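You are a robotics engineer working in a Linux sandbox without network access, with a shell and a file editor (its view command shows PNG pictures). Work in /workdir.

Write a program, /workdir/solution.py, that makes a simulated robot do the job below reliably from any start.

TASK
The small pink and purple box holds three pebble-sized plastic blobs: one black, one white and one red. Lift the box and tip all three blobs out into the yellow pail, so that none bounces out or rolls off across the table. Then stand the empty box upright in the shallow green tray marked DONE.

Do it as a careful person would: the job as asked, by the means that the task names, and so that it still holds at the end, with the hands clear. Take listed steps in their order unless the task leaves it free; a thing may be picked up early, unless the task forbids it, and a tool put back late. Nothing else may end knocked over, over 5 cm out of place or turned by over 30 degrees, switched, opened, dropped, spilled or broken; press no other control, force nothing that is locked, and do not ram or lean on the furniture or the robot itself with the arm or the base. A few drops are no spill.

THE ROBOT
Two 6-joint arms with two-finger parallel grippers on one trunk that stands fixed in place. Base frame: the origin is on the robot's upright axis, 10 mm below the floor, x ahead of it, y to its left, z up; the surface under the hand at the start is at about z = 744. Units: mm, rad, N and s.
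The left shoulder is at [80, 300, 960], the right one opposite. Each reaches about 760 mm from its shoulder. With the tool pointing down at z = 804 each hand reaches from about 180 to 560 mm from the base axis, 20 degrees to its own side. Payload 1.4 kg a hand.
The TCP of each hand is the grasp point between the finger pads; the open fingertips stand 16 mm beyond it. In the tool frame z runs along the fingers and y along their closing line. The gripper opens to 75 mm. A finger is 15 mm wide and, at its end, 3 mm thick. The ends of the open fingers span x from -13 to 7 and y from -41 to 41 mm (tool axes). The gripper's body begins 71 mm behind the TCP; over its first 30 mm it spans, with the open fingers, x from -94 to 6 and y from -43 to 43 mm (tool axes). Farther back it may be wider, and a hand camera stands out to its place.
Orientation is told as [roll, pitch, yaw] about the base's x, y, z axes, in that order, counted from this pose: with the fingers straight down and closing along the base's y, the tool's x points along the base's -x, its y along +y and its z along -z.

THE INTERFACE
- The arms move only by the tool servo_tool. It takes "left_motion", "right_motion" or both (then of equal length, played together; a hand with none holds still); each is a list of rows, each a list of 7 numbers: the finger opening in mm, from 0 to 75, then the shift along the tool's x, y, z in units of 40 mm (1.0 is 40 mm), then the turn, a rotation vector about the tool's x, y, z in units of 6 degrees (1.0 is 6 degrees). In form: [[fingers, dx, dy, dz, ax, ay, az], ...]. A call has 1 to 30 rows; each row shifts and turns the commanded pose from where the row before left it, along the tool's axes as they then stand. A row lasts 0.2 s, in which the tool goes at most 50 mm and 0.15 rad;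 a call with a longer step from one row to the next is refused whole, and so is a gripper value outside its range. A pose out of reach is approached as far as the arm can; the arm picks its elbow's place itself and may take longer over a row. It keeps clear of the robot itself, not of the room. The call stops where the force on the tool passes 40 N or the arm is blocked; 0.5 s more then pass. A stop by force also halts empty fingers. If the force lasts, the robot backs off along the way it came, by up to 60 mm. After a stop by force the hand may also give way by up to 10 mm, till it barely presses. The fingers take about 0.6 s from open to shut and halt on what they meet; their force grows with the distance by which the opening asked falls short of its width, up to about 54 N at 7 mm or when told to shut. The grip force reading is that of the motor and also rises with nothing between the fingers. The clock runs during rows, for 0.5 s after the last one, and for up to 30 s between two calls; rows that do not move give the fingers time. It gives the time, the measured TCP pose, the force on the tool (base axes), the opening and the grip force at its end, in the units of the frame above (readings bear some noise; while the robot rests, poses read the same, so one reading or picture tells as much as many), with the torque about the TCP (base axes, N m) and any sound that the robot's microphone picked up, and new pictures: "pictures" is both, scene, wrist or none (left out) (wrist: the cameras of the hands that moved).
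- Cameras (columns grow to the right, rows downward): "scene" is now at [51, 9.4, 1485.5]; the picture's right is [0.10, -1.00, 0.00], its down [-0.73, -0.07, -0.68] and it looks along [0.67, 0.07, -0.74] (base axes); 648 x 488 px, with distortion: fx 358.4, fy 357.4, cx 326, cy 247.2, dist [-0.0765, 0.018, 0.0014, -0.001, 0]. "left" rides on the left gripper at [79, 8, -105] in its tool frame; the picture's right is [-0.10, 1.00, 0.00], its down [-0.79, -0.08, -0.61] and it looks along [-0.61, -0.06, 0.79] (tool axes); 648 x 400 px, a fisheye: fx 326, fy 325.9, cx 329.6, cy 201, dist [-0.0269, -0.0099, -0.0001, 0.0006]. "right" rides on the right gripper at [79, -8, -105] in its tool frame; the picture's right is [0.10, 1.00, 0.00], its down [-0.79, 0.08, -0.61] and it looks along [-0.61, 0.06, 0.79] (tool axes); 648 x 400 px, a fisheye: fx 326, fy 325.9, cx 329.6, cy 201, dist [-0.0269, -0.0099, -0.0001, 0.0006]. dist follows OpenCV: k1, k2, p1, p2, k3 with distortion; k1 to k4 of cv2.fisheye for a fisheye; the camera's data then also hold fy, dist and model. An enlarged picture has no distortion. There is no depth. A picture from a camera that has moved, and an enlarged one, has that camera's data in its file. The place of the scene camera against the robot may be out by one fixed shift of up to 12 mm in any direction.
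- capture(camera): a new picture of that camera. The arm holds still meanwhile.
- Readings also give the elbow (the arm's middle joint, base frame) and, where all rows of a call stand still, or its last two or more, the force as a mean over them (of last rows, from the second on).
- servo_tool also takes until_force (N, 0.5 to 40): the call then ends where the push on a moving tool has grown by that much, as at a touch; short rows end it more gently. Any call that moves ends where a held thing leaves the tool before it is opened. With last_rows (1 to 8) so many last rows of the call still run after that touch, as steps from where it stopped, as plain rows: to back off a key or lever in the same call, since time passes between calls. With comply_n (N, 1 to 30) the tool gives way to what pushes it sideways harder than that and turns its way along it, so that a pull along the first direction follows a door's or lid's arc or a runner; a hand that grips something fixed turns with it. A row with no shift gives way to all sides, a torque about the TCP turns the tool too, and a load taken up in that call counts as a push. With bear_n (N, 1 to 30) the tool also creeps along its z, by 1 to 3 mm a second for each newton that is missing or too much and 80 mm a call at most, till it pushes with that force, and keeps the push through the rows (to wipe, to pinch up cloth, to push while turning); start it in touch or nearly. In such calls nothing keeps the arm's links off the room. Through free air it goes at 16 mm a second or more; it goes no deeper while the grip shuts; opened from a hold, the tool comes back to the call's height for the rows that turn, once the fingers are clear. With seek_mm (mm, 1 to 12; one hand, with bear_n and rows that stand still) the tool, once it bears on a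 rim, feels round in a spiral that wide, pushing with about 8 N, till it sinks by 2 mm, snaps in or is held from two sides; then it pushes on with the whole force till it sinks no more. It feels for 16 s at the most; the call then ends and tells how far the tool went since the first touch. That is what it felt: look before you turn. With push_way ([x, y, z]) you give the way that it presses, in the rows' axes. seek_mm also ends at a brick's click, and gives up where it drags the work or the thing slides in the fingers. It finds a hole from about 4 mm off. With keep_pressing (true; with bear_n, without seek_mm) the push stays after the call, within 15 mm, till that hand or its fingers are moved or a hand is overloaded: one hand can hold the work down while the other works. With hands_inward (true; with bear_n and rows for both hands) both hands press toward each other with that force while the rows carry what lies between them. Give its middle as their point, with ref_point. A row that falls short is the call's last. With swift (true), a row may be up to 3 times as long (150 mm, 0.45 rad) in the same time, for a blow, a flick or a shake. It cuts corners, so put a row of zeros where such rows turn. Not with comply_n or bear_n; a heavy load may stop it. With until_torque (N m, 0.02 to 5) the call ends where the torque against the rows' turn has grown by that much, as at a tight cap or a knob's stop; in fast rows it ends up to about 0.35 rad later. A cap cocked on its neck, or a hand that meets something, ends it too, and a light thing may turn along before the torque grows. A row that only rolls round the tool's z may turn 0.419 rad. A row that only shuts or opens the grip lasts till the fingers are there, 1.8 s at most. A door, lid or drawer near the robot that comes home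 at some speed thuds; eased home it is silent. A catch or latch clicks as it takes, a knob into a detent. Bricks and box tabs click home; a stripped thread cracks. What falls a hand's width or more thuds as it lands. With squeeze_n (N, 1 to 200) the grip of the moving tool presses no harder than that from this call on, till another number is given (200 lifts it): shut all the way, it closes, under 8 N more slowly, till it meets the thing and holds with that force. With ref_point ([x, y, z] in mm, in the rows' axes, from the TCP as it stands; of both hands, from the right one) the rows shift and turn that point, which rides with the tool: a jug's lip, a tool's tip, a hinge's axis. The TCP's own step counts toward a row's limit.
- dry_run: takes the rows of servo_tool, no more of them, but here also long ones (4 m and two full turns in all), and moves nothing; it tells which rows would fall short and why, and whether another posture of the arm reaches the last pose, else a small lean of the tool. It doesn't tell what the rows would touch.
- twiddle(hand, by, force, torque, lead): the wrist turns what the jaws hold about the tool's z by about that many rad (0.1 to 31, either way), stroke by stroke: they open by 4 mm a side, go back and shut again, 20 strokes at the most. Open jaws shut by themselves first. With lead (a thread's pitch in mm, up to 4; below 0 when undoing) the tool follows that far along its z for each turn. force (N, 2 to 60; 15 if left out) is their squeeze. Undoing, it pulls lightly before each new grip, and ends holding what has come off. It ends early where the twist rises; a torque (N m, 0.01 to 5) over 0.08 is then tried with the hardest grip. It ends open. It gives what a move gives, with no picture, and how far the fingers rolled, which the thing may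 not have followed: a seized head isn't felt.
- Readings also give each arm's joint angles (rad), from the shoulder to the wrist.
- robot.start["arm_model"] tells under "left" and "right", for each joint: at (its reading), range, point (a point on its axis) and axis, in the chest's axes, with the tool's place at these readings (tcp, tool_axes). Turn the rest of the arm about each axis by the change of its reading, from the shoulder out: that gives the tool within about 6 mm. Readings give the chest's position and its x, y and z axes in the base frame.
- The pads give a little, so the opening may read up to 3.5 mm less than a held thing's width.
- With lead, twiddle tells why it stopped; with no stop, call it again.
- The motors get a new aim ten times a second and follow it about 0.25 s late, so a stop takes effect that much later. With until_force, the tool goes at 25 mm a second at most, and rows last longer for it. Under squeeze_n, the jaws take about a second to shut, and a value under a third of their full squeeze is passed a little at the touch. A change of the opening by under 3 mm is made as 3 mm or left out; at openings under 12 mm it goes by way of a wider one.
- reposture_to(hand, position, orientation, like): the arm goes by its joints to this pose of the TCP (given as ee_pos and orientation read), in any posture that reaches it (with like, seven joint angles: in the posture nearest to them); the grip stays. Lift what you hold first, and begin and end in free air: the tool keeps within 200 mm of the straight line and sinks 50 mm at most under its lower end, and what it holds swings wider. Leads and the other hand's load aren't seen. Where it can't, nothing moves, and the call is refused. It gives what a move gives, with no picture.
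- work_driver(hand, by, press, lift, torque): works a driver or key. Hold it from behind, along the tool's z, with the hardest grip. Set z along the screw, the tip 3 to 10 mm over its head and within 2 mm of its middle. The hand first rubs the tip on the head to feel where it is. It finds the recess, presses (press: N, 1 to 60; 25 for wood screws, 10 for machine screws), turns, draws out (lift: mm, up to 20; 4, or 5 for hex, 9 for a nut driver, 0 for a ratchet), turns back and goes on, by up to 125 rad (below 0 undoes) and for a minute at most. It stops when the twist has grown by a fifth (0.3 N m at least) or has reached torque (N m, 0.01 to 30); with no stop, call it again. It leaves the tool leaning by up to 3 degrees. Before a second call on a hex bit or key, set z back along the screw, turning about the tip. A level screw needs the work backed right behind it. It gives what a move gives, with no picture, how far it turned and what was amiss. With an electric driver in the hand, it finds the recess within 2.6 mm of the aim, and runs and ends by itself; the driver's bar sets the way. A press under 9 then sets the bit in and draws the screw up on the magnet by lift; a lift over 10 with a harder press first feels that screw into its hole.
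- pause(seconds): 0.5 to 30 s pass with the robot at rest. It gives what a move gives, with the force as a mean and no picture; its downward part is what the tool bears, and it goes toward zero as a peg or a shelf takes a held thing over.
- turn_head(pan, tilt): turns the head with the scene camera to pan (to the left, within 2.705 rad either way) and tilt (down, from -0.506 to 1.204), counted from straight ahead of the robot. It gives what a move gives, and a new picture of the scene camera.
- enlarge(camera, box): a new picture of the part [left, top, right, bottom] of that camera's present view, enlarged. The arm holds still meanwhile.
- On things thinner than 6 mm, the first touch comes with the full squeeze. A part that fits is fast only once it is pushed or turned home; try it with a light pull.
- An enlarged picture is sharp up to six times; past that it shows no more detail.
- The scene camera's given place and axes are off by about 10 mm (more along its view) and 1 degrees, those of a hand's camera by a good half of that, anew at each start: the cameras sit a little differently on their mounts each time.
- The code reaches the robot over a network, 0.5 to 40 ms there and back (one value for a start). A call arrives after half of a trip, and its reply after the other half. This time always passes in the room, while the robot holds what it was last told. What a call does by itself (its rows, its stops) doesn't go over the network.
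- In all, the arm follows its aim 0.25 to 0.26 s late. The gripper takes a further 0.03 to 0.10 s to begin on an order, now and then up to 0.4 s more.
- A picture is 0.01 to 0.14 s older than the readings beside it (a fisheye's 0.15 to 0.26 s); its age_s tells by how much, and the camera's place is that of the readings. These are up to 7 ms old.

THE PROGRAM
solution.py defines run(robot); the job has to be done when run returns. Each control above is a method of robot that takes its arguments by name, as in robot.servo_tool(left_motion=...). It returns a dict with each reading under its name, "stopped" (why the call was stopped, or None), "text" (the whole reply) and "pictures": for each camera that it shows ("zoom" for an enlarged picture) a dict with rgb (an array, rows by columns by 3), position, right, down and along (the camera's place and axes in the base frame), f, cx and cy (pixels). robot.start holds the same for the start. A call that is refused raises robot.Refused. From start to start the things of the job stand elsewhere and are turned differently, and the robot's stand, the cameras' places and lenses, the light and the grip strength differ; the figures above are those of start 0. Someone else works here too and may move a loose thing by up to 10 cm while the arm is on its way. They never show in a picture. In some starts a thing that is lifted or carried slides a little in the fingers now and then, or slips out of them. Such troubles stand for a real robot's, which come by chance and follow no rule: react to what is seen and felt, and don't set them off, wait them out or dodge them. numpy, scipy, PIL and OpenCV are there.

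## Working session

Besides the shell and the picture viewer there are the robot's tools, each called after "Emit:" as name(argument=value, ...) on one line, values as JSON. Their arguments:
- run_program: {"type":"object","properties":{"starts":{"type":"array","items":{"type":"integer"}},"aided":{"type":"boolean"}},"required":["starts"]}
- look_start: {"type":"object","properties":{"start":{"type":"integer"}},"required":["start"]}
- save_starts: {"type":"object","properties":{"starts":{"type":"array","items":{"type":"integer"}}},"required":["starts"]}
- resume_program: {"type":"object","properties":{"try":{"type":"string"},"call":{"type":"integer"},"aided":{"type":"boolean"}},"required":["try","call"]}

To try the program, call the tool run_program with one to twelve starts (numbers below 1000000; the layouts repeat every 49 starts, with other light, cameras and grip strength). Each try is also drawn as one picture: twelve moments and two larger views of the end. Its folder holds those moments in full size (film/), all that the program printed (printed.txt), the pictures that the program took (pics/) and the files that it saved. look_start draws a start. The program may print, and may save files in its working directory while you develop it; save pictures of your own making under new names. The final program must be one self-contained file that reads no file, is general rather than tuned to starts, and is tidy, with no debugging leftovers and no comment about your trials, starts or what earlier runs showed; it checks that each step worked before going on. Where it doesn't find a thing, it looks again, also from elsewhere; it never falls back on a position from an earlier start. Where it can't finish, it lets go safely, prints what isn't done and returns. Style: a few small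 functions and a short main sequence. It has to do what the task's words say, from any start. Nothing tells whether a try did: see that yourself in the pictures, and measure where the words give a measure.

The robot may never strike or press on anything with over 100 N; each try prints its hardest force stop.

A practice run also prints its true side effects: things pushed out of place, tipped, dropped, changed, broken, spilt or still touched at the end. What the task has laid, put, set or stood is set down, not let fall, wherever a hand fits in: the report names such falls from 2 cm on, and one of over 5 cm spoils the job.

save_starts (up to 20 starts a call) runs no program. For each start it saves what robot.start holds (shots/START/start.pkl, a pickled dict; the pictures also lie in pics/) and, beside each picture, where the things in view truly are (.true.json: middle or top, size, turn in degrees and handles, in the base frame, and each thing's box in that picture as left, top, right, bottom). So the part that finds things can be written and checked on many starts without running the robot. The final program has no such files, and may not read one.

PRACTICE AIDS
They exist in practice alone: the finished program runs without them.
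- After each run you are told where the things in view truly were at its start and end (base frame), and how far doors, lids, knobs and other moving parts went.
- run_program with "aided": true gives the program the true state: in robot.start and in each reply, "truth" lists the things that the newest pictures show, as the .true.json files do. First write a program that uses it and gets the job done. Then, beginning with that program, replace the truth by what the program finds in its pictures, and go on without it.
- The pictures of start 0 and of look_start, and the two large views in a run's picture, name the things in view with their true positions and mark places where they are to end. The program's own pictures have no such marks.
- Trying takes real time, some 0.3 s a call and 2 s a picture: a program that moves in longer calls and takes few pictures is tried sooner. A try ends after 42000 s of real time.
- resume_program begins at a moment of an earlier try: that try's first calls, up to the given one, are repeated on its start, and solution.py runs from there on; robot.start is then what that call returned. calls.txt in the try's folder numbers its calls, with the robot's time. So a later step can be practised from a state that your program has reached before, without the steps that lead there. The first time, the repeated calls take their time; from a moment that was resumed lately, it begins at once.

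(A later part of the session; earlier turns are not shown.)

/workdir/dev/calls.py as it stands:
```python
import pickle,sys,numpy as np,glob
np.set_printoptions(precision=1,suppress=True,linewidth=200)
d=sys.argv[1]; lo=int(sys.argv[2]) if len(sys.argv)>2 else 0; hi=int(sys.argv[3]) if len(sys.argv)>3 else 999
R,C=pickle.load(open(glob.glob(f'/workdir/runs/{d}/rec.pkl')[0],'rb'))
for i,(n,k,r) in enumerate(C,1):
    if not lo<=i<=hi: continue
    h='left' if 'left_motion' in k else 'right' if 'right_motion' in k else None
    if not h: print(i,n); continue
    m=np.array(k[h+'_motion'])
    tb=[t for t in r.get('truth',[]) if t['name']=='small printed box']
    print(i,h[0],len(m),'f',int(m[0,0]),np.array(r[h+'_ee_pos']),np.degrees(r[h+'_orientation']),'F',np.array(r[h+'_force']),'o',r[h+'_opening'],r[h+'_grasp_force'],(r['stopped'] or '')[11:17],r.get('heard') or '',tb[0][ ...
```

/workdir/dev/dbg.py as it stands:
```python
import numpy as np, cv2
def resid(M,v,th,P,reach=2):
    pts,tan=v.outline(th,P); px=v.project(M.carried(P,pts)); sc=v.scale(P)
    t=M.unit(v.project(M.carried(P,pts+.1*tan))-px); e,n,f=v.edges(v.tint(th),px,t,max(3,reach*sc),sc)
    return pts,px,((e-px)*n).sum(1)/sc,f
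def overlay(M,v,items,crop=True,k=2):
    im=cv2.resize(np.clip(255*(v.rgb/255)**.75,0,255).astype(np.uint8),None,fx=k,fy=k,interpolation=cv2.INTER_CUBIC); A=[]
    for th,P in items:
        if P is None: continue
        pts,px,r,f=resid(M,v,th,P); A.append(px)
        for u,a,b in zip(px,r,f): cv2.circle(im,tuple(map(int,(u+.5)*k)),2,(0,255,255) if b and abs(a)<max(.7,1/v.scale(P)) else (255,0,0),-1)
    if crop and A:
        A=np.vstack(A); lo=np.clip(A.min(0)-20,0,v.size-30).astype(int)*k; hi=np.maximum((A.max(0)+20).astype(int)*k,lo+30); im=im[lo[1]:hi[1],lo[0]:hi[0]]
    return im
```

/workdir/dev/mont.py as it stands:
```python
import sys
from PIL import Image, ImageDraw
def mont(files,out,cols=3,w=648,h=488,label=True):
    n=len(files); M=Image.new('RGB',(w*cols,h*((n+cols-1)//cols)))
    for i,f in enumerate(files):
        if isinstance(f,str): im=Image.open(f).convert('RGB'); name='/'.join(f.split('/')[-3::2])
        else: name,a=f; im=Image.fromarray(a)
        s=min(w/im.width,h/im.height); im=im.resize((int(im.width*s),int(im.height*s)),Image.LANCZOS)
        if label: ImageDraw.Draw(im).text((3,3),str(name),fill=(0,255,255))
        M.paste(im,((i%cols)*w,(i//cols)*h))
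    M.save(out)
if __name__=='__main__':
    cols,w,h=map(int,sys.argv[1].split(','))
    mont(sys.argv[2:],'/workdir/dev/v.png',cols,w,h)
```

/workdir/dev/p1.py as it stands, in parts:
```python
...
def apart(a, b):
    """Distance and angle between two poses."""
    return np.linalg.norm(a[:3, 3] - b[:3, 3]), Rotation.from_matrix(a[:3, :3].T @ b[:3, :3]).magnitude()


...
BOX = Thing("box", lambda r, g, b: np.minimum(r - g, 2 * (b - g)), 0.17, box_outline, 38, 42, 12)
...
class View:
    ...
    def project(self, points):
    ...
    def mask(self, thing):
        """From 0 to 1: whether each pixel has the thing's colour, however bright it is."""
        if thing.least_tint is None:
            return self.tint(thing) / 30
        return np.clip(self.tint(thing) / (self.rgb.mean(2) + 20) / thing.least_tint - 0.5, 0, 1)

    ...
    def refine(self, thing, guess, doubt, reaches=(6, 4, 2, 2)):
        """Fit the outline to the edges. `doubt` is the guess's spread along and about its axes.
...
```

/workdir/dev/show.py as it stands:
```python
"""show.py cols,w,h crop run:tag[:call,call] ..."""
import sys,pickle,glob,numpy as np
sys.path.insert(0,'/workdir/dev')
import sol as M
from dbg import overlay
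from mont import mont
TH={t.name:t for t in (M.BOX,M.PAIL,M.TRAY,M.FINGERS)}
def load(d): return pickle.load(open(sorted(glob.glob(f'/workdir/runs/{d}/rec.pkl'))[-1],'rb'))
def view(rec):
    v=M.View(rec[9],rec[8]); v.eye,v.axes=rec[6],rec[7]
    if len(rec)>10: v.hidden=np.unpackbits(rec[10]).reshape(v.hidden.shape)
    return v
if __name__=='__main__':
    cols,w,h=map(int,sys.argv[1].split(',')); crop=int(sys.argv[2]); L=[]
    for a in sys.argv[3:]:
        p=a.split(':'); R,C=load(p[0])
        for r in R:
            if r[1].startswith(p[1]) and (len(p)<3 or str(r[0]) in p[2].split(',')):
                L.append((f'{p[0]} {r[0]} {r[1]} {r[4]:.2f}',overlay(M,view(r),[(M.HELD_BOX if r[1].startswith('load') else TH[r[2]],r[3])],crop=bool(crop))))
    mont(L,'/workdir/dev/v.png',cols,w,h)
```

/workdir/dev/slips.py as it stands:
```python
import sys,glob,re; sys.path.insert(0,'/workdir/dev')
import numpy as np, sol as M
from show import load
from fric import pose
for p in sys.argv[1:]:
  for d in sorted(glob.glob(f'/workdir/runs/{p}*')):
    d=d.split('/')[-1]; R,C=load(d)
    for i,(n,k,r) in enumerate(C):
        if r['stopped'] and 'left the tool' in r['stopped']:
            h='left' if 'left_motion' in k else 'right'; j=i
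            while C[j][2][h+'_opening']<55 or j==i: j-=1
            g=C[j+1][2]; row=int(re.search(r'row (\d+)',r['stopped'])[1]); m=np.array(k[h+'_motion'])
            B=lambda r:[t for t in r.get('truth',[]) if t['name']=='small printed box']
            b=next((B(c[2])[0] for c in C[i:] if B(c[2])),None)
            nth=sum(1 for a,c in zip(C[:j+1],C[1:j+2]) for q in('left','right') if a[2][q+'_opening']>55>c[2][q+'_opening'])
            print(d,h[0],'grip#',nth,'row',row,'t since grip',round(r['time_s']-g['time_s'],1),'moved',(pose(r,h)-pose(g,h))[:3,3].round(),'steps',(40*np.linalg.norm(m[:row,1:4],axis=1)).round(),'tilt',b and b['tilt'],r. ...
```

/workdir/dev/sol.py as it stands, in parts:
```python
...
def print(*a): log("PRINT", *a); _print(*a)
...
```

```bash
cd /workdir && sed -i "s/R,C=load(d)$/R,C=load(d); C=[c for c in C if 'left_opening' in c[2]]/" dev/slips.py && python3 dev/slips.py 010 011 012 013 014; python3 dev/calls.py 014_start18 62 67;  python3 dev/calls.py 014_start21 86 97; grep "\[\(8[5-9]\|9[0-9]\|10[0-3]\)\]" runs/014_start21/log.txt | cut -c1-130; python3 dev/calls.py 014_start45 108 114; python3 dev/show.py 3,520,330 0 014_start21:tray 014_start21:box:97 014_start32:pail:41
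```

```text
012_start15 l grip# 1 row 5 t since grip 6.2 moved [-23. -38.  51.] steps [ 8. 16. 22. 22. 22.] tilt 0 None
012_start8 l grip# 1 row 4 t since grip 5.8 moved [-6.  0. 72.] steps [ 8. 16. 24. 13.] tilt 0 None
012_start8 r grip# 4 row 6 t since grip 6.1 moved [-50.  -9.  52.] steps [ 8. 17. 19. 22. 11.  6.] tilt 0 None
013_start23 r grip# 3 row 4 t since grip 4.6 moved [ 6. -8. 51.] steps [ 8. 15. 15. 15.] tilt 0 None
013_start31 r grip# 4 row 5 t since grip 6.0 moved [-7. -6. 54.] steps [ 8. 16.  5.  3.  3.] tilt 0 None
014_start18 l grip# 2 row 30 t since grip 56.3 moved [ -73. -171.  159.] steps [ 4.  4.  5.  5.  5.  5.  5.  5.  5.  5.  5.  5.  5.  5.  5.  5.  5.  5.  5.  5.  5.  5.  5.  5.  5.  5.  5.  5. 11. 11.] tilt 90 thud
014_start24 l grip# 2 row 5 t since grip 6.1 moved [ -0.   1. 100.] steps [ 7. 13. 20. 20. 20.] tilt 0 None
014_start45 r grip# 3 row 5 t since grip 5.8 moved [-38. -43.  56.] steps [ 8. 16. 19. 24. 23.] tilt 0 None
014_start45 r grip# 4 row 9 t since grip 6.0 moved [ -65. -144.   59.] steps [ 8. 16. 20. 24. 24. 24. 24. 24. 24.] tilt 0 None
62 l 5 f 0 [615.5 113.9 881.5] [ 125.   -84.7 -144.3] F [ 0.2 -1.1  2. ] o 49.5 20.6   [622.0, 108.0, 895.0]
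63 l 25 f 0 [569.4 130.6 922.4] [  5.7 -40.5 -22.8] F [-4.4  1.7 -2.1] o 49.5 21.8   [581.0, 127.0, 918.0]
64 l 1 f 0 [569.4 130.6 922.5] [  5.7 -40.5 -22.8] F [-3.8  1.2 -2. ] o 49.5 21.1   [581.0, 127.0, 918.0]
65 capture
66 l 30 f 0 [433.9  51.9 927.9] [   1.9   13.4 -141.1] F [-3.4  4.5 -1.2] o 19.9 0.1 row 30 thud [439.0, 69.0, 767.0]
67 l 5 f 75 [434.2  52.4 928. ] [   1.9   13.4 -141.1] F [-2.2  1.7 -0.9] o 75.0 0.0   [439.0, 69.0, 767.0]
86 capture
87 r 19 f 0 [ 466.1 -153.3  825.6] [  0.5 -21.2   1.3] F [ 2.9  1.  -1. ] o 49.8 23.0   [461.0, -157.0, 820.0]
88 r 1 f 0 [ 466.1 -153.3  825.6] [  0.6 -21.2   1.3] F [ 2.7  1.2 -1.4] o 49.8 21.9   [461.0, -157.0, 820.0]
89 r 12 f 0 [ 551.2 -158.   797. ] [  1.3 -21.8  -3.2] F [-7.4 -1.6 -0.1] o 49.8 22.5   [546.0, -160.0, 792.0]
90 r 1 f 0 [ 551.2 -158.   797.1] [  1.3 -21.8  -3.2] F [-5.6 -2.5  0.7] o 49.8 22.7   [546.0, -160.0, 792.0]
91 r 9 f 0 [ 553.8 -161.2  769.7] [  1.4 -22.7  -3.6] F [-2.1  0.4  1.6] o 49.8 23.0   [548.0, -163.0, 764.0]
92 r 18 f 0 [ 557.7 -159.7  767.6] [  1.7 -23.5  -3.7] F [-2.5 -0.2  6.2] o 49.8 22.4   [552.0, -162.0, 764.0]
93 r 4 f 0 [ 554.7 -160.8  769.5] [  1.4 -22.7  -3.6] F [-7.2 -1.   1.1] o 49.8 22.7   [549.0, -163.0, 764.0]
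94 r 5 f 64 [ 555.4 -160.2  769.7] [  1.4 -22.8  -3.5] F [-6.7 -1.2  1.2] o 63.5 0.0   [550.0, -163.0, 764.0]
95 r 9 f 64 [ 554.1 -161.   830.5] [  0.7 -21.   -3.3] F [ 6.7  2.4 -3. ] o 63.5 0.1   [550.0, -163.0, 764.0]
96 r 5 f 75 [ 554.1 -160.8  830.5] [  0.7 -21.   -3.3] F [ 0.6  0.6 -2. ] o 74.5 0.1   [550.0, -163.0, 764.0]
97 r 1 f 75 [ 554.1 -160.8  830.5] [  0.7 -21.   -3.3] F [ 1.6  0.7 -1.4] o 74.5 0.2   [550.0, -163.0, 764.0]
[85] load0 box [478.    2.7 802.1] fit=0.11 d=[ 0.2 -0.   0.2] r=[ 0.1 -0.  -0.1]
[85] load1 box [477.5  -0.3 805.3] fit=0.95 d=[-0.3 -3.   3.3] r=[-0.9  0.6  0.2]
[85] load taken
[86] scene pail none
[86] scene tray [ 551.9 -153.9  754.9] fit=0.55 d=[  5.4  -1.6 -10.1] r=[-0.  -0.  -0.1]
[86] ways [('r', 0, 3.7), ('r', 10, 1.1), ('r', 20, 0.6), ('r', 30, 0.5)]
[86] route right 0.0 60.0 35.0 0.1 0.7 0.1
[88] load0 box [ 463.  -154.3  841. ] fit=0.68 d=[-0.  -0.3 -0. ] r=[-0.1  0.1 -0. ]
[88] load1 box [ 465.5 -151.8  839.6] fit=0.80 d=[ 2.4  2.1 -1.4] r=[ 0.6 -0.7  0.8]
[88] tray tray [ 568.4 -160.1  757.2] fit=0.89 d=[ 17.1  -5.  -17.4] r=[ 1.1  0.2 -3.9]
[90] tray tray [ 568.4 -162.8  751. ] fit=0.68 d=[-0.  -2.7 -6.2] r=[-0.2 -1.3  0.3]
[93] touch [ 3.2  0.9 23.3] [-7.2, -1.0, 1.1]
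[97] box box [ 554.7 -158.3  784.3] fit=1.00 d=[ 3.5  3.  -0.5] r=[ 0.6 -0.9  0.1]
[97] final [-13.2   4.5  33.5] 2.0218771946680856
[97] PRINT Setback: the box does not stand upright in the tray
[99] scene box [ 654.  -350.5  773.3] fit=0.25 d=[ 110.6 -191.2   21.3] r=[ -0.5   1.4 -43.6]
[101] ways [('r', 0, 3.5), ('r', 10, 1.1), ('r', 20, 0.6), ('r', 30, 0.5)]
[101] take right 30 12.9 direct 12.9 relay 13.9
[101] route right 0.0 0.0 0.0 0.5 0.7 0.0
[103] box box [ 554.3 -155.1  785.9] fit=1.00 d=[ 0.9 12.7  3.3] r=[ 2.3 -2.2 -2.8]
108 r 3 f 75 [413.8  51.3 761.9] [  3.3 -12.8  24.1] F [-2.4  0.2  2.2] o 74.5 0.0   [420.0, 34.0, 753.0]
109 r 5 f 0 [413.4  49.8 758.8] [  3.7 -12.5  23.9] F [-2.1 -0.8  1.6] o 49.5 22.5   [418.0, 38.0, 753.0]
110 r 7 f 0 [412.3  48.2 779.2] [  3.2 -10.9  24. ] F [ 1.7  1.5 -1.9] o 49.5 23.5   [417.0, 36.0, 773.0]
111 r 1 f 0 [412.4  48.1 779.2] [  3.2 -10.9  24. ] F [-1.5 -0.7 -2.1] o 49.5 23.1   [417.0, 36.0, 773.0]
112 capture
113 r 13 f 0 [348.4 -94.6 818.1] [ 1.1 -9.5 22.8] F [-4.3 -2.6  0.2] o 26.0 0.1 row 9   [373.0, -74.0, 753.0]
114 r 5 f 75 [348.6 -95.  818.3] [ 1.1 -9.5 22.7] F [-0.8  0.8 -0.6] o 75.0 0.1   [373.0, -74.0, 753.0]
```

View /workdir/dev/v.png

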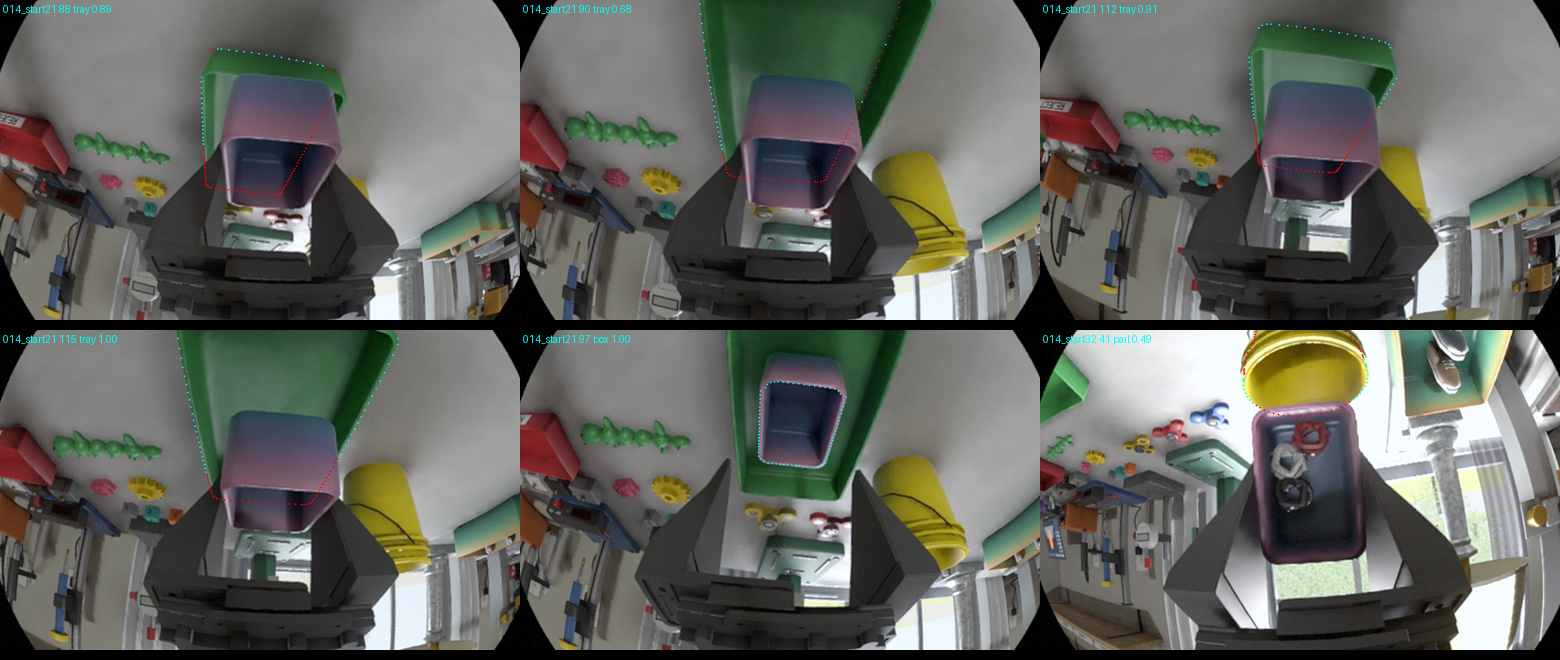

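```bash
cd /workdir && python3 - <<'E'
import sys,glob; sys.path.insert(0,'/workdir/dev')
import numpy as np, sol as M, cv2
from show import load, view
from dbg import overlay
from mont import mont
L=[]
for d in sorted(glob.glob('/workdir/runs/01[1234]*')):
    d=d.split('/')[-1]; R,C=load(d); P=[r for r in R if r[1]=='pail']
    if P and P[0][4]<.75:
        r=P[0]; v=view(r); L.append((f'{d} {r[4]:.2f}',overlay(M,v,[(M.PAIL,r[3])],k=4)))
        p,f=v.refine(M.PAIL,r[3],(10,10,10,.05,.05,.001),(8,5,3,2,2)); print(d,r[0],round(r[4],2),'again',round(f,2),(p-r[3])[:3,3],'next',(P[1][3]-r[3])[:3,3],M.apart(P[1][3],r[3])[1]/M.DEG)
mont(L[:6],'/workdir/dev/v.png',3,600,400)
E
```

```text
011_start6 39 0.72 again 0.72 [-0.1  0.   0. ] next [-3.2  2.3  0.8] 3.156069260147553
011_start7 68 0.62 again 0.64 [ 0.1  0.2 -1.7] next [-14.3  -8.    0.2] 1.5630598260259292
012_start13 41 0.72 again 0.74 [ 0.1 -0.1 -0. ] next [-0.9 -0.5  2.1] 0.41077870490810436
012_start7 41 0.69 again 0.67 [-0.5 -0.1 -0.5] next [-5.2  0.7  0.7] 0.8522070581871531
012_start8 55 0.68 again 0.83 [-3.2  2.2  2.8] next [2.4 5.4 6.9] 1.7525568226602515
013_start20 36 0.72 again 0.7 [0.  0.1 0.4] next [ 0.2  1.1 -1.7] 4.523050633951917
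013_start25 36 0.75 again 0.77 [-0.1  0.1  0.2] next [0.4 1.2 0.1] 0.5839567536840911
014_start32 41 0.49 again 0.47 [ 0.2 -0.   0. ] next [-4.3 -1.   2.1] 1.7856272030044156
014_start46 40 0.73 again 0.72 [-0.1  0.1  0. ] next [-1.5  0.3  1.8] 0.8981700570321507
```

View /workdir/dev/v.png

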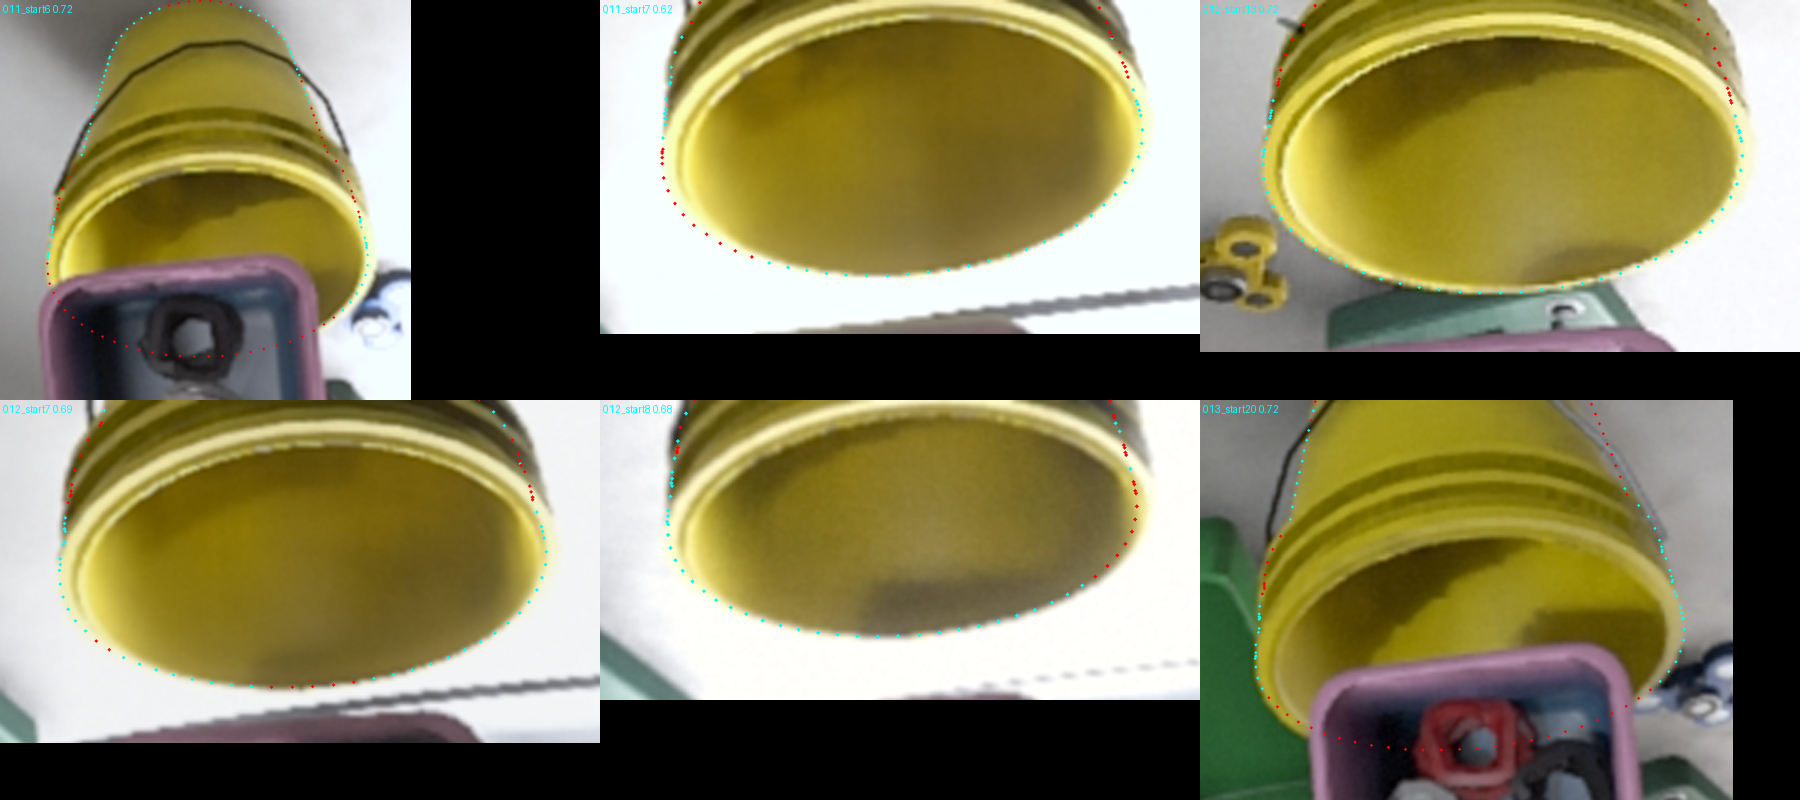

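```bash
cd /workdir && grep "scene box\|\] box" runs/014_start18/log.txt | tail -n +8 | head -7 | cut -c1-110; python3 - <<'E'
import sys,glob; sys.path.insert(0,'/workdir/dev')
import numpy as np, sol as M, cv2
from show import load, view
from mont import mont
L=[]
R,C=load('014_start18'); r=[r for r in R if r[1]=='scene' and r[0]>67][0]; h=40
v=view(r); u=v.project(np.array([[439,69,767]]))[0].astype(int); sl=np.s_[max(u[1]-h,0):u[1]+h,max(u[0]-h,0):u[0]+h]
T=M.BOX._replace(tint=lambda r,g,b:b-g+.25*abs(r-g),least_tint=.15)
L.append(('s',np.clip(v.rgb,0,255).astype(np.uint8)[sl])); L.append(('mask',np.repeat((255*v.mask(T)).astype(np.uint8)[sl][...,None],3,2)))
r=[r for r in R if r[1]=='box' and r[0]>67][0]; v=view(r)
L.append(('s',np.clip(v.rgb,0,255).astype(np.uint8)[:,120:520])); L.append(('mask',np.repeat((255*v.mask(T)).astype(np.uint8)[:,120:520,None],3,2)))
mont(L,'/workdir/dev/v.png',4,380,380)
E
```

```text
[70] scene box [474.2  75.3 774.4] fit=0.30 d=[ -72.8 -161.2    1.4] r=[  0.   -0.  -85.1]
[71] scene box [481.8  64.4 773.8] fit=0.36 d=[ -65.3 -172.1    0.8] r=[  0.   -0.  -85.6]
[72] scene box [484.8  69.7 773.8] fit=0.37 d=[ -62.2 -166.7    0.8] r=[  0.   -0.  -85.6]
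[73] scene box [484.7  69.7 774.1] fit=0.37 d=[ -62.4 -166.8    1.1] r=[  0.   -0.  -85.6]
[75] box box [532.5 143.7 758.6] fit=0.00 d=[ 28.9 -79.8 -18. ] r=[  0.   0. -12.]
[77] scene box [482.7  70.4 774.6] fit=0.37 d=[ -64.4 -166.1    1.6] r=[  0.   -0.  -85.8]
[78] scene box [473.   76.  774.1] fit=0.29 d=[ -74.  -160.5    1.1] r=[  0.    0.  -85.5]
```

View /workdir/dev/v.png

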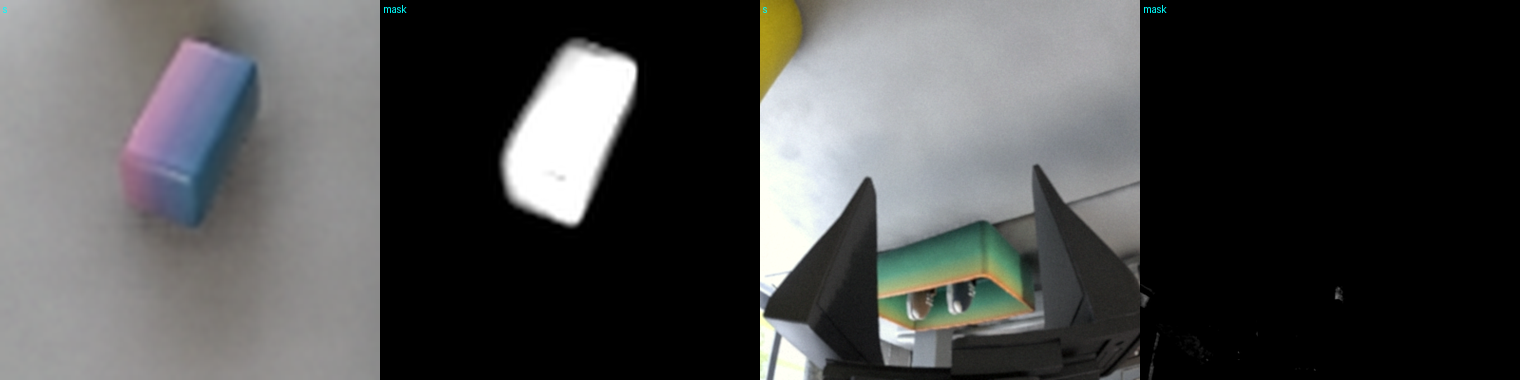

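```bash
cd /workdir/dev && wc -l p1.py p2.py p3.py pd.py && cat p1.py
```

```text
  327 p1.py
  417 p2.py
  202 p3.py
   33 pd.py
  979 total
"""Tip the blobs from the pink box into the yellow pail, then stand the box in the green tray.

Things are found by fitting their outlines to pictures: roughly with the scene camera, exactly with
the camera of the hand that works on them. Pouring and placing each need their own grip, so the box
is stood on a free patch of the table and taken anew wherever the present grip will not do.
Poses are 4 x 4 matrices in mm; the origin of a thing is the middle of its rim.
"""
from collections import namedtuple
from contextlib import suppress
from itertools import product

import cv2
import numpy as np
from scipy.spatial.transform import Rotation

DEG = np.pi / 180
TABLE = 735.0  # rough height, for looking; each hand measures its own
UP = np.array([0.0, 0.0, 1.0])


# ---------------------------------------------------------------- geometry

def spin(vector):
    """Rotation matrices from rotation vectors."""
    vector = np.asarray(vector, float)
    return Rotation.from_rotvec(vector.reshape(-1, 3)).as_matrix().reshape(vector.shape + (3,))


def about(axis, angle):
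    """Rotation matrices about the x (0), y (1) or z (2) axis."""
    i, j = (axis + 1) % 3, (axis + 2) % 3
    turn = np.zeros(np.shape(angle) + (3, 3))
    turn[..., axis, axis] = 1
    turn[..., i, i] = turn[..., j, j] = np.cos(angle)
    turn[..., j, i] = np.sin(angle)
    turn[..., i, j] = -turn[..., j, i]
    return turn


def frame(place, turn=np.eye(3)):
    pose = np.zeros(np.broadcast_shapes(np.shape(place)[:-1], turn.shape[:-2]) + (4, 4))
    pose[..., :3, :3], pose[..., :3, 3], pose[..., 3, 3] = turn, place, 1
    return pose


def shifted(pose, by):
    return frame(pose[..., :3, 3] + by, pose[..., :3, :3])


def carried(pose, points):
    """Points given in a pose's own axes, in the axes that the pose is given in."""
    return np.asarray(points, float) @ np.swapaxes(pose[..., :3, :3], -1, -2) + pose[..., None, :3, 3]


def unit(vector):
    return vector / (np.linalg.norm(vector, axis=-1, keepdims=True) + 1e-12)


def grid(*axes):
    return np.stack(np.meshgrid(*axes, indexing="ij"), -1).reshape(-1, len(axes))


def apart(a, b):
    """Distance and angle between two poses."""
    return np.linalg.norm(a[:3, 3] - b[:3, 3]), Rotation.from_matrix(a[:3, :3].T @ b[:3, :3]).magnitude()


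# ---------------------------------------------------------------- what the things look like

def rounded_rectangle(length, width, radius, step):
    """Points round the shape, with their outward normals."""
    points, normals = [], []
    for side, signs in enumerate(((1, 1, 0), (-1, 1, 0), (-1, -1, 0), (1, -1, 0))):
        corner = np.multiply(signs, [length / 2 - radius, width / 2 - radius, 0])
        out, along = about(2, side * np.pi / 2).T[:2]
        for back in np.arange((width, length)[side % 2] - 2 * radius - step / 2, 0, -step):
            points.append(corner + radius * out - back * along)
            normals.append(out)
        for normal in about(2, np.pi / 8 * np.arange(0.5, 4)) @ out:
            points.append(corner + radius * normal)
            normals.append(normal)
    return np.array(points), np.array(normals)


CIRCLE = about(2, np.arange(0, 360, 6) * DEG)[:, :, 0]
BOX_RIM, BOX_NORMALS = rounded_rectangle(76, 50, 9, 3)
TRAY_RIM, TRAY_NORMALS = rounded_rectangle(200, 100, 9, 6)


def box_outline(eye):
    """Points and tangents where the pink rim stands out against what lies behind it."""
    outer = BOX_RIM - 0.6 * UP
    inner = outer - 2.8 * BOX_NORMALS
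    tangents = np.cross(UP, BOX_NORMALS)
    far = ((eye - outer) * BOX_NORMALS).sum(1) < 0
    near = ((eye - inner) * BOX_NORMALS).sum(1) > 0
    return np.r_[outer[far], inner[near]], np.r_[tangents[far], -tangents[near]]


def tray_outline(eye):
    far = ((eye - TRAY_RIM) * TRAY_NORMALS).sum(1) < 0
    return TRAY_RIM - np.where(far, 0.5, 29.0)[:, None] * UP, np.cross(UP, TRAY_NORMALS)


# Radius and height along the pail's side: its rim, two ribs and the tapering wall.
PAIL_RINGS = np.array([(48, -0.2), (48, -3), (45.3, -3.1), (44.6, -10.3), (47.6, -10.4), (47.6, -13.2), (44.3, -13.3),
                       (43.7, -19.1), (46.8, -19.2), (46.8, -22), (43.4, -22.1), (35.4, -99.7)])


def pail_outline(eye):
    """The pail's silhouette: those points of its surface whose line of sight just grazes it."""
    heights = np.unique(np.r_[PAIL_RINGS[:, 1], np.arange(-96, -24, 6)])
    radii = np.interp(heights, PAIL_RINGS[::-1, 1], PAIL_RINGS[::-1, 0])
    points = [radius * CIRCLE + height * UP for radius, height in PAIL_RINGS]
    tangents = [np.cross(UP, CIRCLE)] * len(PAIL_RINGS)
    for (r1, z1), (r0, z0) in zip(PAIL_RINGS, PAIL_RINGS[1:]):
        slope = (r1 - r0) / (z1 - z0)
        graze = (r0 + slope * (eye[2] - z0)) / np.hypot(*eye[:2])
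        rise = np.arange(1, z1 - z0, np.clip((z1 - z0) / 15, 1.5, 4))[:, None]
        for side in (1, -1) if abs(graze) < 1 else ():
            edge = about(2, np.arctan2(eye[1], eye[0]) + side * np.arccos(graze))[:, 0]
            points.append(r0 * edge + z0 * UP + rise * (slope * edge + UP))
            tangents.append(np.ones_like(rise) * unit(slope * edge + UP))
    points, tangents = np.vstack(points), np.vstack(tangents)

    def covered(spots):
        along = (heights - eye[2]) / (spots[:, 2:] - eye[2] + 1e-9)
        crossings = eye[:2] + along[..., None] * (spots - eye)[:, None, :2]
        nearest = eye + (spots - eye) * (-(spots - eye)[:, :2] @ eye[:2] / ((spots - eye)[:, :2] ** 2).sum(1))[:, None]
        inside = np.linalg.norm(nearest[:, :2], axis=1) < np.interp(nearest[:, 2], heights, radii, 0, 0)
        return inside | (np.linalg.norm(crossings, axis=-1) < radii).any(1)

    normals = 0.2 * unit(np.cross(points - eye, tangents))
    ahead, behind = covered(points + normals), covered(points - normals)
    return points[ahead != behind], np.where(ahead[:, None], -tangents, tangents)[ahead != behind]


FINGER_EDGE = np.array([(6, 58.8, -42), (6, 44.7, -7), (6, 40.2, 16.5), (6, 37.5, 16.5), (-5, 37.5, 15.5),
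                        (-36, 37.5, -27)])


def finger_outline(eye):
    """The edges of the open fingers as their hand's camera sees them, in tool axes."""
    points, tangents = [], []
    for side in (1, -1):
        edge = FINGER_EDGE * [1, side, 1]
        for a, b in zip(edge, edge[1:]):
            share = np.linspace(0.15, 0.85, max(3, int(np.linalg.norm(b - a) / 3)))[:, None]
            points.append(a + share * (b - a))
            tangents.append(np.ones_like(share) * side * unit(b - a))
    return np.vstack(points), np.vstack(tangents)


Thing = namedtuple("Thing", "name tint least_tint outline height radius yaw_step")
BOX = Thing("box", lambda r, g, b: np.minimum(r - g, 2 * (b - g)), 0.17, box_outline, 38, 42, 12)
HELD_BOX = BOX._replace(tint=lambda r, g, b: r - 1.1 * g)  # its rim catches the pail's yellow light
PAIL = Thing("pail", lambda r, g, b: np.minimum(r, g) - b - np.abs(r - 1.1 * g), 0.35, pail_outline, 100, 48, 180)
TRAY = Thing("tray", lambda r, g, b: g - np.maximum(r, b), 0.3, tray_outline, 30, 108, 6)
FINGERS = Thing("fingers", lambda r, g, b: 60 * np.log(900 / (r + g + b + 30)), None, finger_outline, 0, 60, 180)


def corners(thing, pose):
    """Points round the thing's rim and foot."""
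    rim = {BOX: BOX_RIM, TRAY: TRAY_RIM, PAIL: PAIL.radius * CIRCLE}[thing]
    return carried(pose, np.r_[rim, rim - thing.height * UP])


# ---------------------------------------------------------------- seeing

def sample(image, pixels):
    flat = np.asarray(pixels, np.float32).reshape(-1, pixels.shape[-2], 2)
    values = cv2.remap(image, flat[..., 0], flat[..., 1], cv2.INTER_LINEAR, borderMode=cv2.BORDER_REPLICATE)
    return values.reshape(pixels.shape[:-1] + image.shape[2:])


class View:
    """A picture with its camera. Its colours are balanced so that the table is grey."""

    def __init__(self, picture, white=None, correction=np.eye(4)):
        axes = np.array([picture["right"], picture["down"], picture["along"]], float).T
        pose = correction @ frame(picture["position"], Rotation.from_matrix(axes).as_matrix())
        self.eye, self.axes = pose[:3, 3], pose[:3, :3]
        self.focal = np.array([picture["f"], picture.get("fy", picture["f"])])
        self.centre = np.array([picture["cx"], picture["cy"]])
        self.fisheye = picture.get("model") == "fisheye"
        self.dist = np.array(picture.get("dist", np.zeros(5)), float)
        rgb = np.asarray(picture["rgb"], np.float32)
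        self.size = np.array(rgb.shape[1::-1])
        self.hidden = np.zeros(rgb.shape[:2], np.uint8)
        self.white = self.table_colour(rgb) if white is None else white
        self.rgb = rgb / self.white

    def project(self, points):
        seen = (points - self.eye) @ self.axes
        if self.fisheye:
            angle = np.arctan2(np.linalg.norm(seen[..., :2], axis=-1, keepdims=True), seen[..., 2:])
            flat = unit(seen[..., :2]) * angle * np.polyval([*self.dist[3::-1], 1], np.minimum(angle ** 2, 2))
        else:
            k1, k2, p1, p2, k3 = self.dist
            flat = seen[..., :2] / np.maximum(seen[..., 2:], 1)
            r2 = np.minimum((flat ** 2).sum(-1, keepdims=True), 2)
            flat = flat * (np.polyval([k3, k2, k1, 1], r2) + 2 * flat @ [[p2], [p1]]) + r2 * [p2, p1]
        return flat * self.focal + self.centre

    def shows(self, pixels):
        return ((pixels > 2) & (pixels < self.size - 3)).all(-1) & (sample(self.hidden, pixels) == 0)

    def cover(self, points, margin):
        """The pixels that a convex body with these corners takes up, and a margin round them."""
        covered = np.zeros(self.size[::-1], np.uint8)
        hull = cv2.convexHull(np.int32(np.rint(self.project(points))))
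        return cv2.polylines(cv2.fillConvexPoly(covered, hull, 1), [hull], True, 1, 2 * margin)

    def table_colour(self, rgb):
        pixels = self.project(grid(np.arange(370, 700, 8), np.arange(-400, 300, 8), [TABLE]))
        colours = sample(rgb, pixels[self.shows(pixels)]) + 1
        colours = colours[colours.max(1) <= max(245, np.percentile(colours.max(1), 30))]
        colours = colours[colours.sum(1) >= np.percentile(colours.sum(1), 40)]
        return np.median(colours / colours.mean(1, keepdims=True), 0)

    def tint(self, thing):
        """How strongly each pixel shows the thing's colour."""
        return np.maximum(thing.tint(*cv2.split(cv2.GaussianBlur(self.rgb, (0, 0), 0.8))), 0)

    def mask(self, thing):
        """From 0 to 1: whether each pixel has the thing's colour, however bright it is."""
        if thing.least_tint is None:
            return self.tint(thing) / 30
        return np.clip(self.tint(thing) / (self.rgb.mean(2) + 20) / thing.least_tint - 0.5, 0, 1)

    def outline(self, thing, pose):
        return thing.outline(pose[:3, :3].T @ (self.eye - pose[:3, 3]))

    def scale(self, pose):
        """Pixels per mm at that place."""
        return self.focal[0] / np.linalg.norm(self.eye - pose[:3, 3])

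    def search(self, thing, guess, spans, step=4, turns=(0,), axis=2):
        """The pose near the guess with most of the outline on the colour's edge.

        Tries slides of up to `spans` mm along the thing's axes and `turns` (degrees) about one of them.
        """
        mask = cv2.GaussianBlur(self.mask(thing), (0, 0), 0.4 * step * self.scale(guess))
        slides = grid(*(step * np.arange(-(span // step), span // step + 1) for span in spans)) @ guess[:3, :3].T
        nearness = 1 - 0.1 * np.linalg.norm(slides, axis=1) / max(spans)
        best = (-1, guess)
        for turn in turns:
            pose = guess @ frame([0, 0, 0], about(axis, turn * DEG))
            points, tangents = self.outline(thing, pose)
            points, tangents = carried(pose, points[::2]), tangents[::2] @ pose[:3, :3].T
            out = 0.7 * step * unit(np.cross(points - self.eye, tangents))
            inside, outside = (self.project(slides[:, None] + points + way * out) for way in (-1, 1))
            contrast = np.clip(sample(mask, inside) - sample(mask, outside), 0, 0.6) * self.shows(outside)
            scores = contrast.mean(1) * nearness
            if scores.max() > best[0]:
                best = (scores.max(), shifted(pose, slides[scores.argmax()]))
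        return best[1]

    def edges(self, tint, pixels, tangents, reach, width):
        """Across each piece of outline, the place where the colour ends most sharply, and if it does."""
        normals = tangents[:, ::-1] * [-1, 1]
        across = np.arange(-reach, reach, 0.25)
        lines = pixels[:, None] + across[:, None] * normals[:, None]
        profile = np.mean([sample(tint, lines + side * width * tangents[:, None]) for side in (-1, 0, 1)], 0)
        fall = -cv2.GaussianBlur(np.gradient(profile, 0.25, axis=1), (17, 1), 3)
        at, sharpness = fall.argmax(1), fall.max(1)
        found = (sharpness > max(0.5, 0.2 * np.percentile(sharpness, 85))) & (at > 0) & (at < len(across) - 1)
        return pixels + across[at, None] * normals, normals, found & self.shows(pixels)

    def refine(self, thing, guess, doubt, reaches=(6, 4, 2, 2)):
        """Fit the outline to the edges. `doubt` is the guess's spread along and about its axes.

        Gives the pose and the share of the outline in the picture that lies on an edge.
        """
        tint, prior, change = self.tint(thing), np.array(doubt, float) ** -2, np.zeros(6)

        def posed(by):
            return guess @ frame(by[:3], spin(by[3:]))

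        def misses(by):
            return ((self.project(carried(posed(by), points)) - edges) * normals).sum(1)

        for reach in reaches:
            pose = posed(change)
            points, tangents = self.outline(thing, pose)
            pixels, scale = self.project(carried(pose, points)), self.scale(pose)
            if self.shows(pixels).sum() < 12:
                return guess, 0.0
            tangents = unit(self.project(carried(pose, points + 0.1 * tangents)) - pixels)
            window = max(reach * scale, 3)
            edges, normals, found = self.edges(tint, pixels, tangents, window, scale)
            for tolerance in np.maximum(window / 1.5 ** np.arange(1, 7), max(1, 0.4 * scale)):
                miss = misses(change)
                slopes = np.array([(misses(change + d) - miss) / d.sum() for d in np.diag([0.1] * 3 + [1e-3] * 3)])
                weights = found / (1 + (miss / tolerance) ** 2) ** 2 / (0.75 * reach) ** 2
                change -= np.linalg.solve(slopes * weights @ slopes.T + np.diag(prior),
                                          slopes @ (weights * miss) + prior * change)
        good = found & (np.abs(misses(change)) < max(1, 0.7 * scale))
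        return posed(change), good.sum() / max(self.shows(pixels).sum(), 25)

    def find(self, thing, table, doubt):
        """The best fit of the thing standing anywhere on the table, and its share of fitting outline."""
        xs, ys = np.arange(240, 860, 4), np.arange(-520, 540, 4)
        places = grid(xs, ys, [table + 0.6 * thing.height])
        pixels = self.project(places).reshape(len(xs), len(ys), 2)
        coloured = np.uint8((sample(self.mask(thing), pixels) > 0.5) & self.shows(pixels))
        coloured = cv2.morphologyEx(coloured, cv2.MORPH_CLOSE, np.ones((3, 3)))
        labels = cv2.connectedComponents(coloured)[1].ravel()
        areas = np.bincount(labels)[1:] * 4 ** 2
        fits = [(None, 0.0)]
        for label in np.argsort(-areas)[:3]:
            if areas[label] > 0.2 * thing.radius ** 2:
                patch = places[labels == label + 1]
                guess = frame((patch.min(0) + patch.max(0)) / 2 + 0.4 * thing.height * UP)
                span = 33 + 0.2 * thing.radius
                guess = self.search(thing, guess, (span, span, 0), 5, range(-90, 90, thing.yaw_step))
                fits.append(self.refine(thing, guess, doubt))
        return max(fits, key=lambda fit: fit[1])

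    def shows_blobs(self, box):
        """Whether anything lies at the low end of the tilted box. Its bare floor shows only soft, straight edges."""
        xs, ys = np.arange(-28, 10, 0.5), np.arange(-16, 16.1, 0.5)
        pixels = self.project(carried(box, grid(xs, ys, [-34]))).reshape(len(xs), len(ys), 2)
        light = np.log(sample(self.rgb, pixels).mean(2) + 15)
        detail = cv2.GaussianBlur(light, (0, 0), 1.5) - cv2.GaussianBlur(light, (0, 0), 3)
        log("rough", round(500 * cv2.cornerMinEigenVal(detail, 25)[10:-10, 10:-10].max() ** 0.5, 1))  #D
        return cv2.cornerMinEigenVal(detail, 25)[10:-10, 10:-10].max() > 7e-4
```

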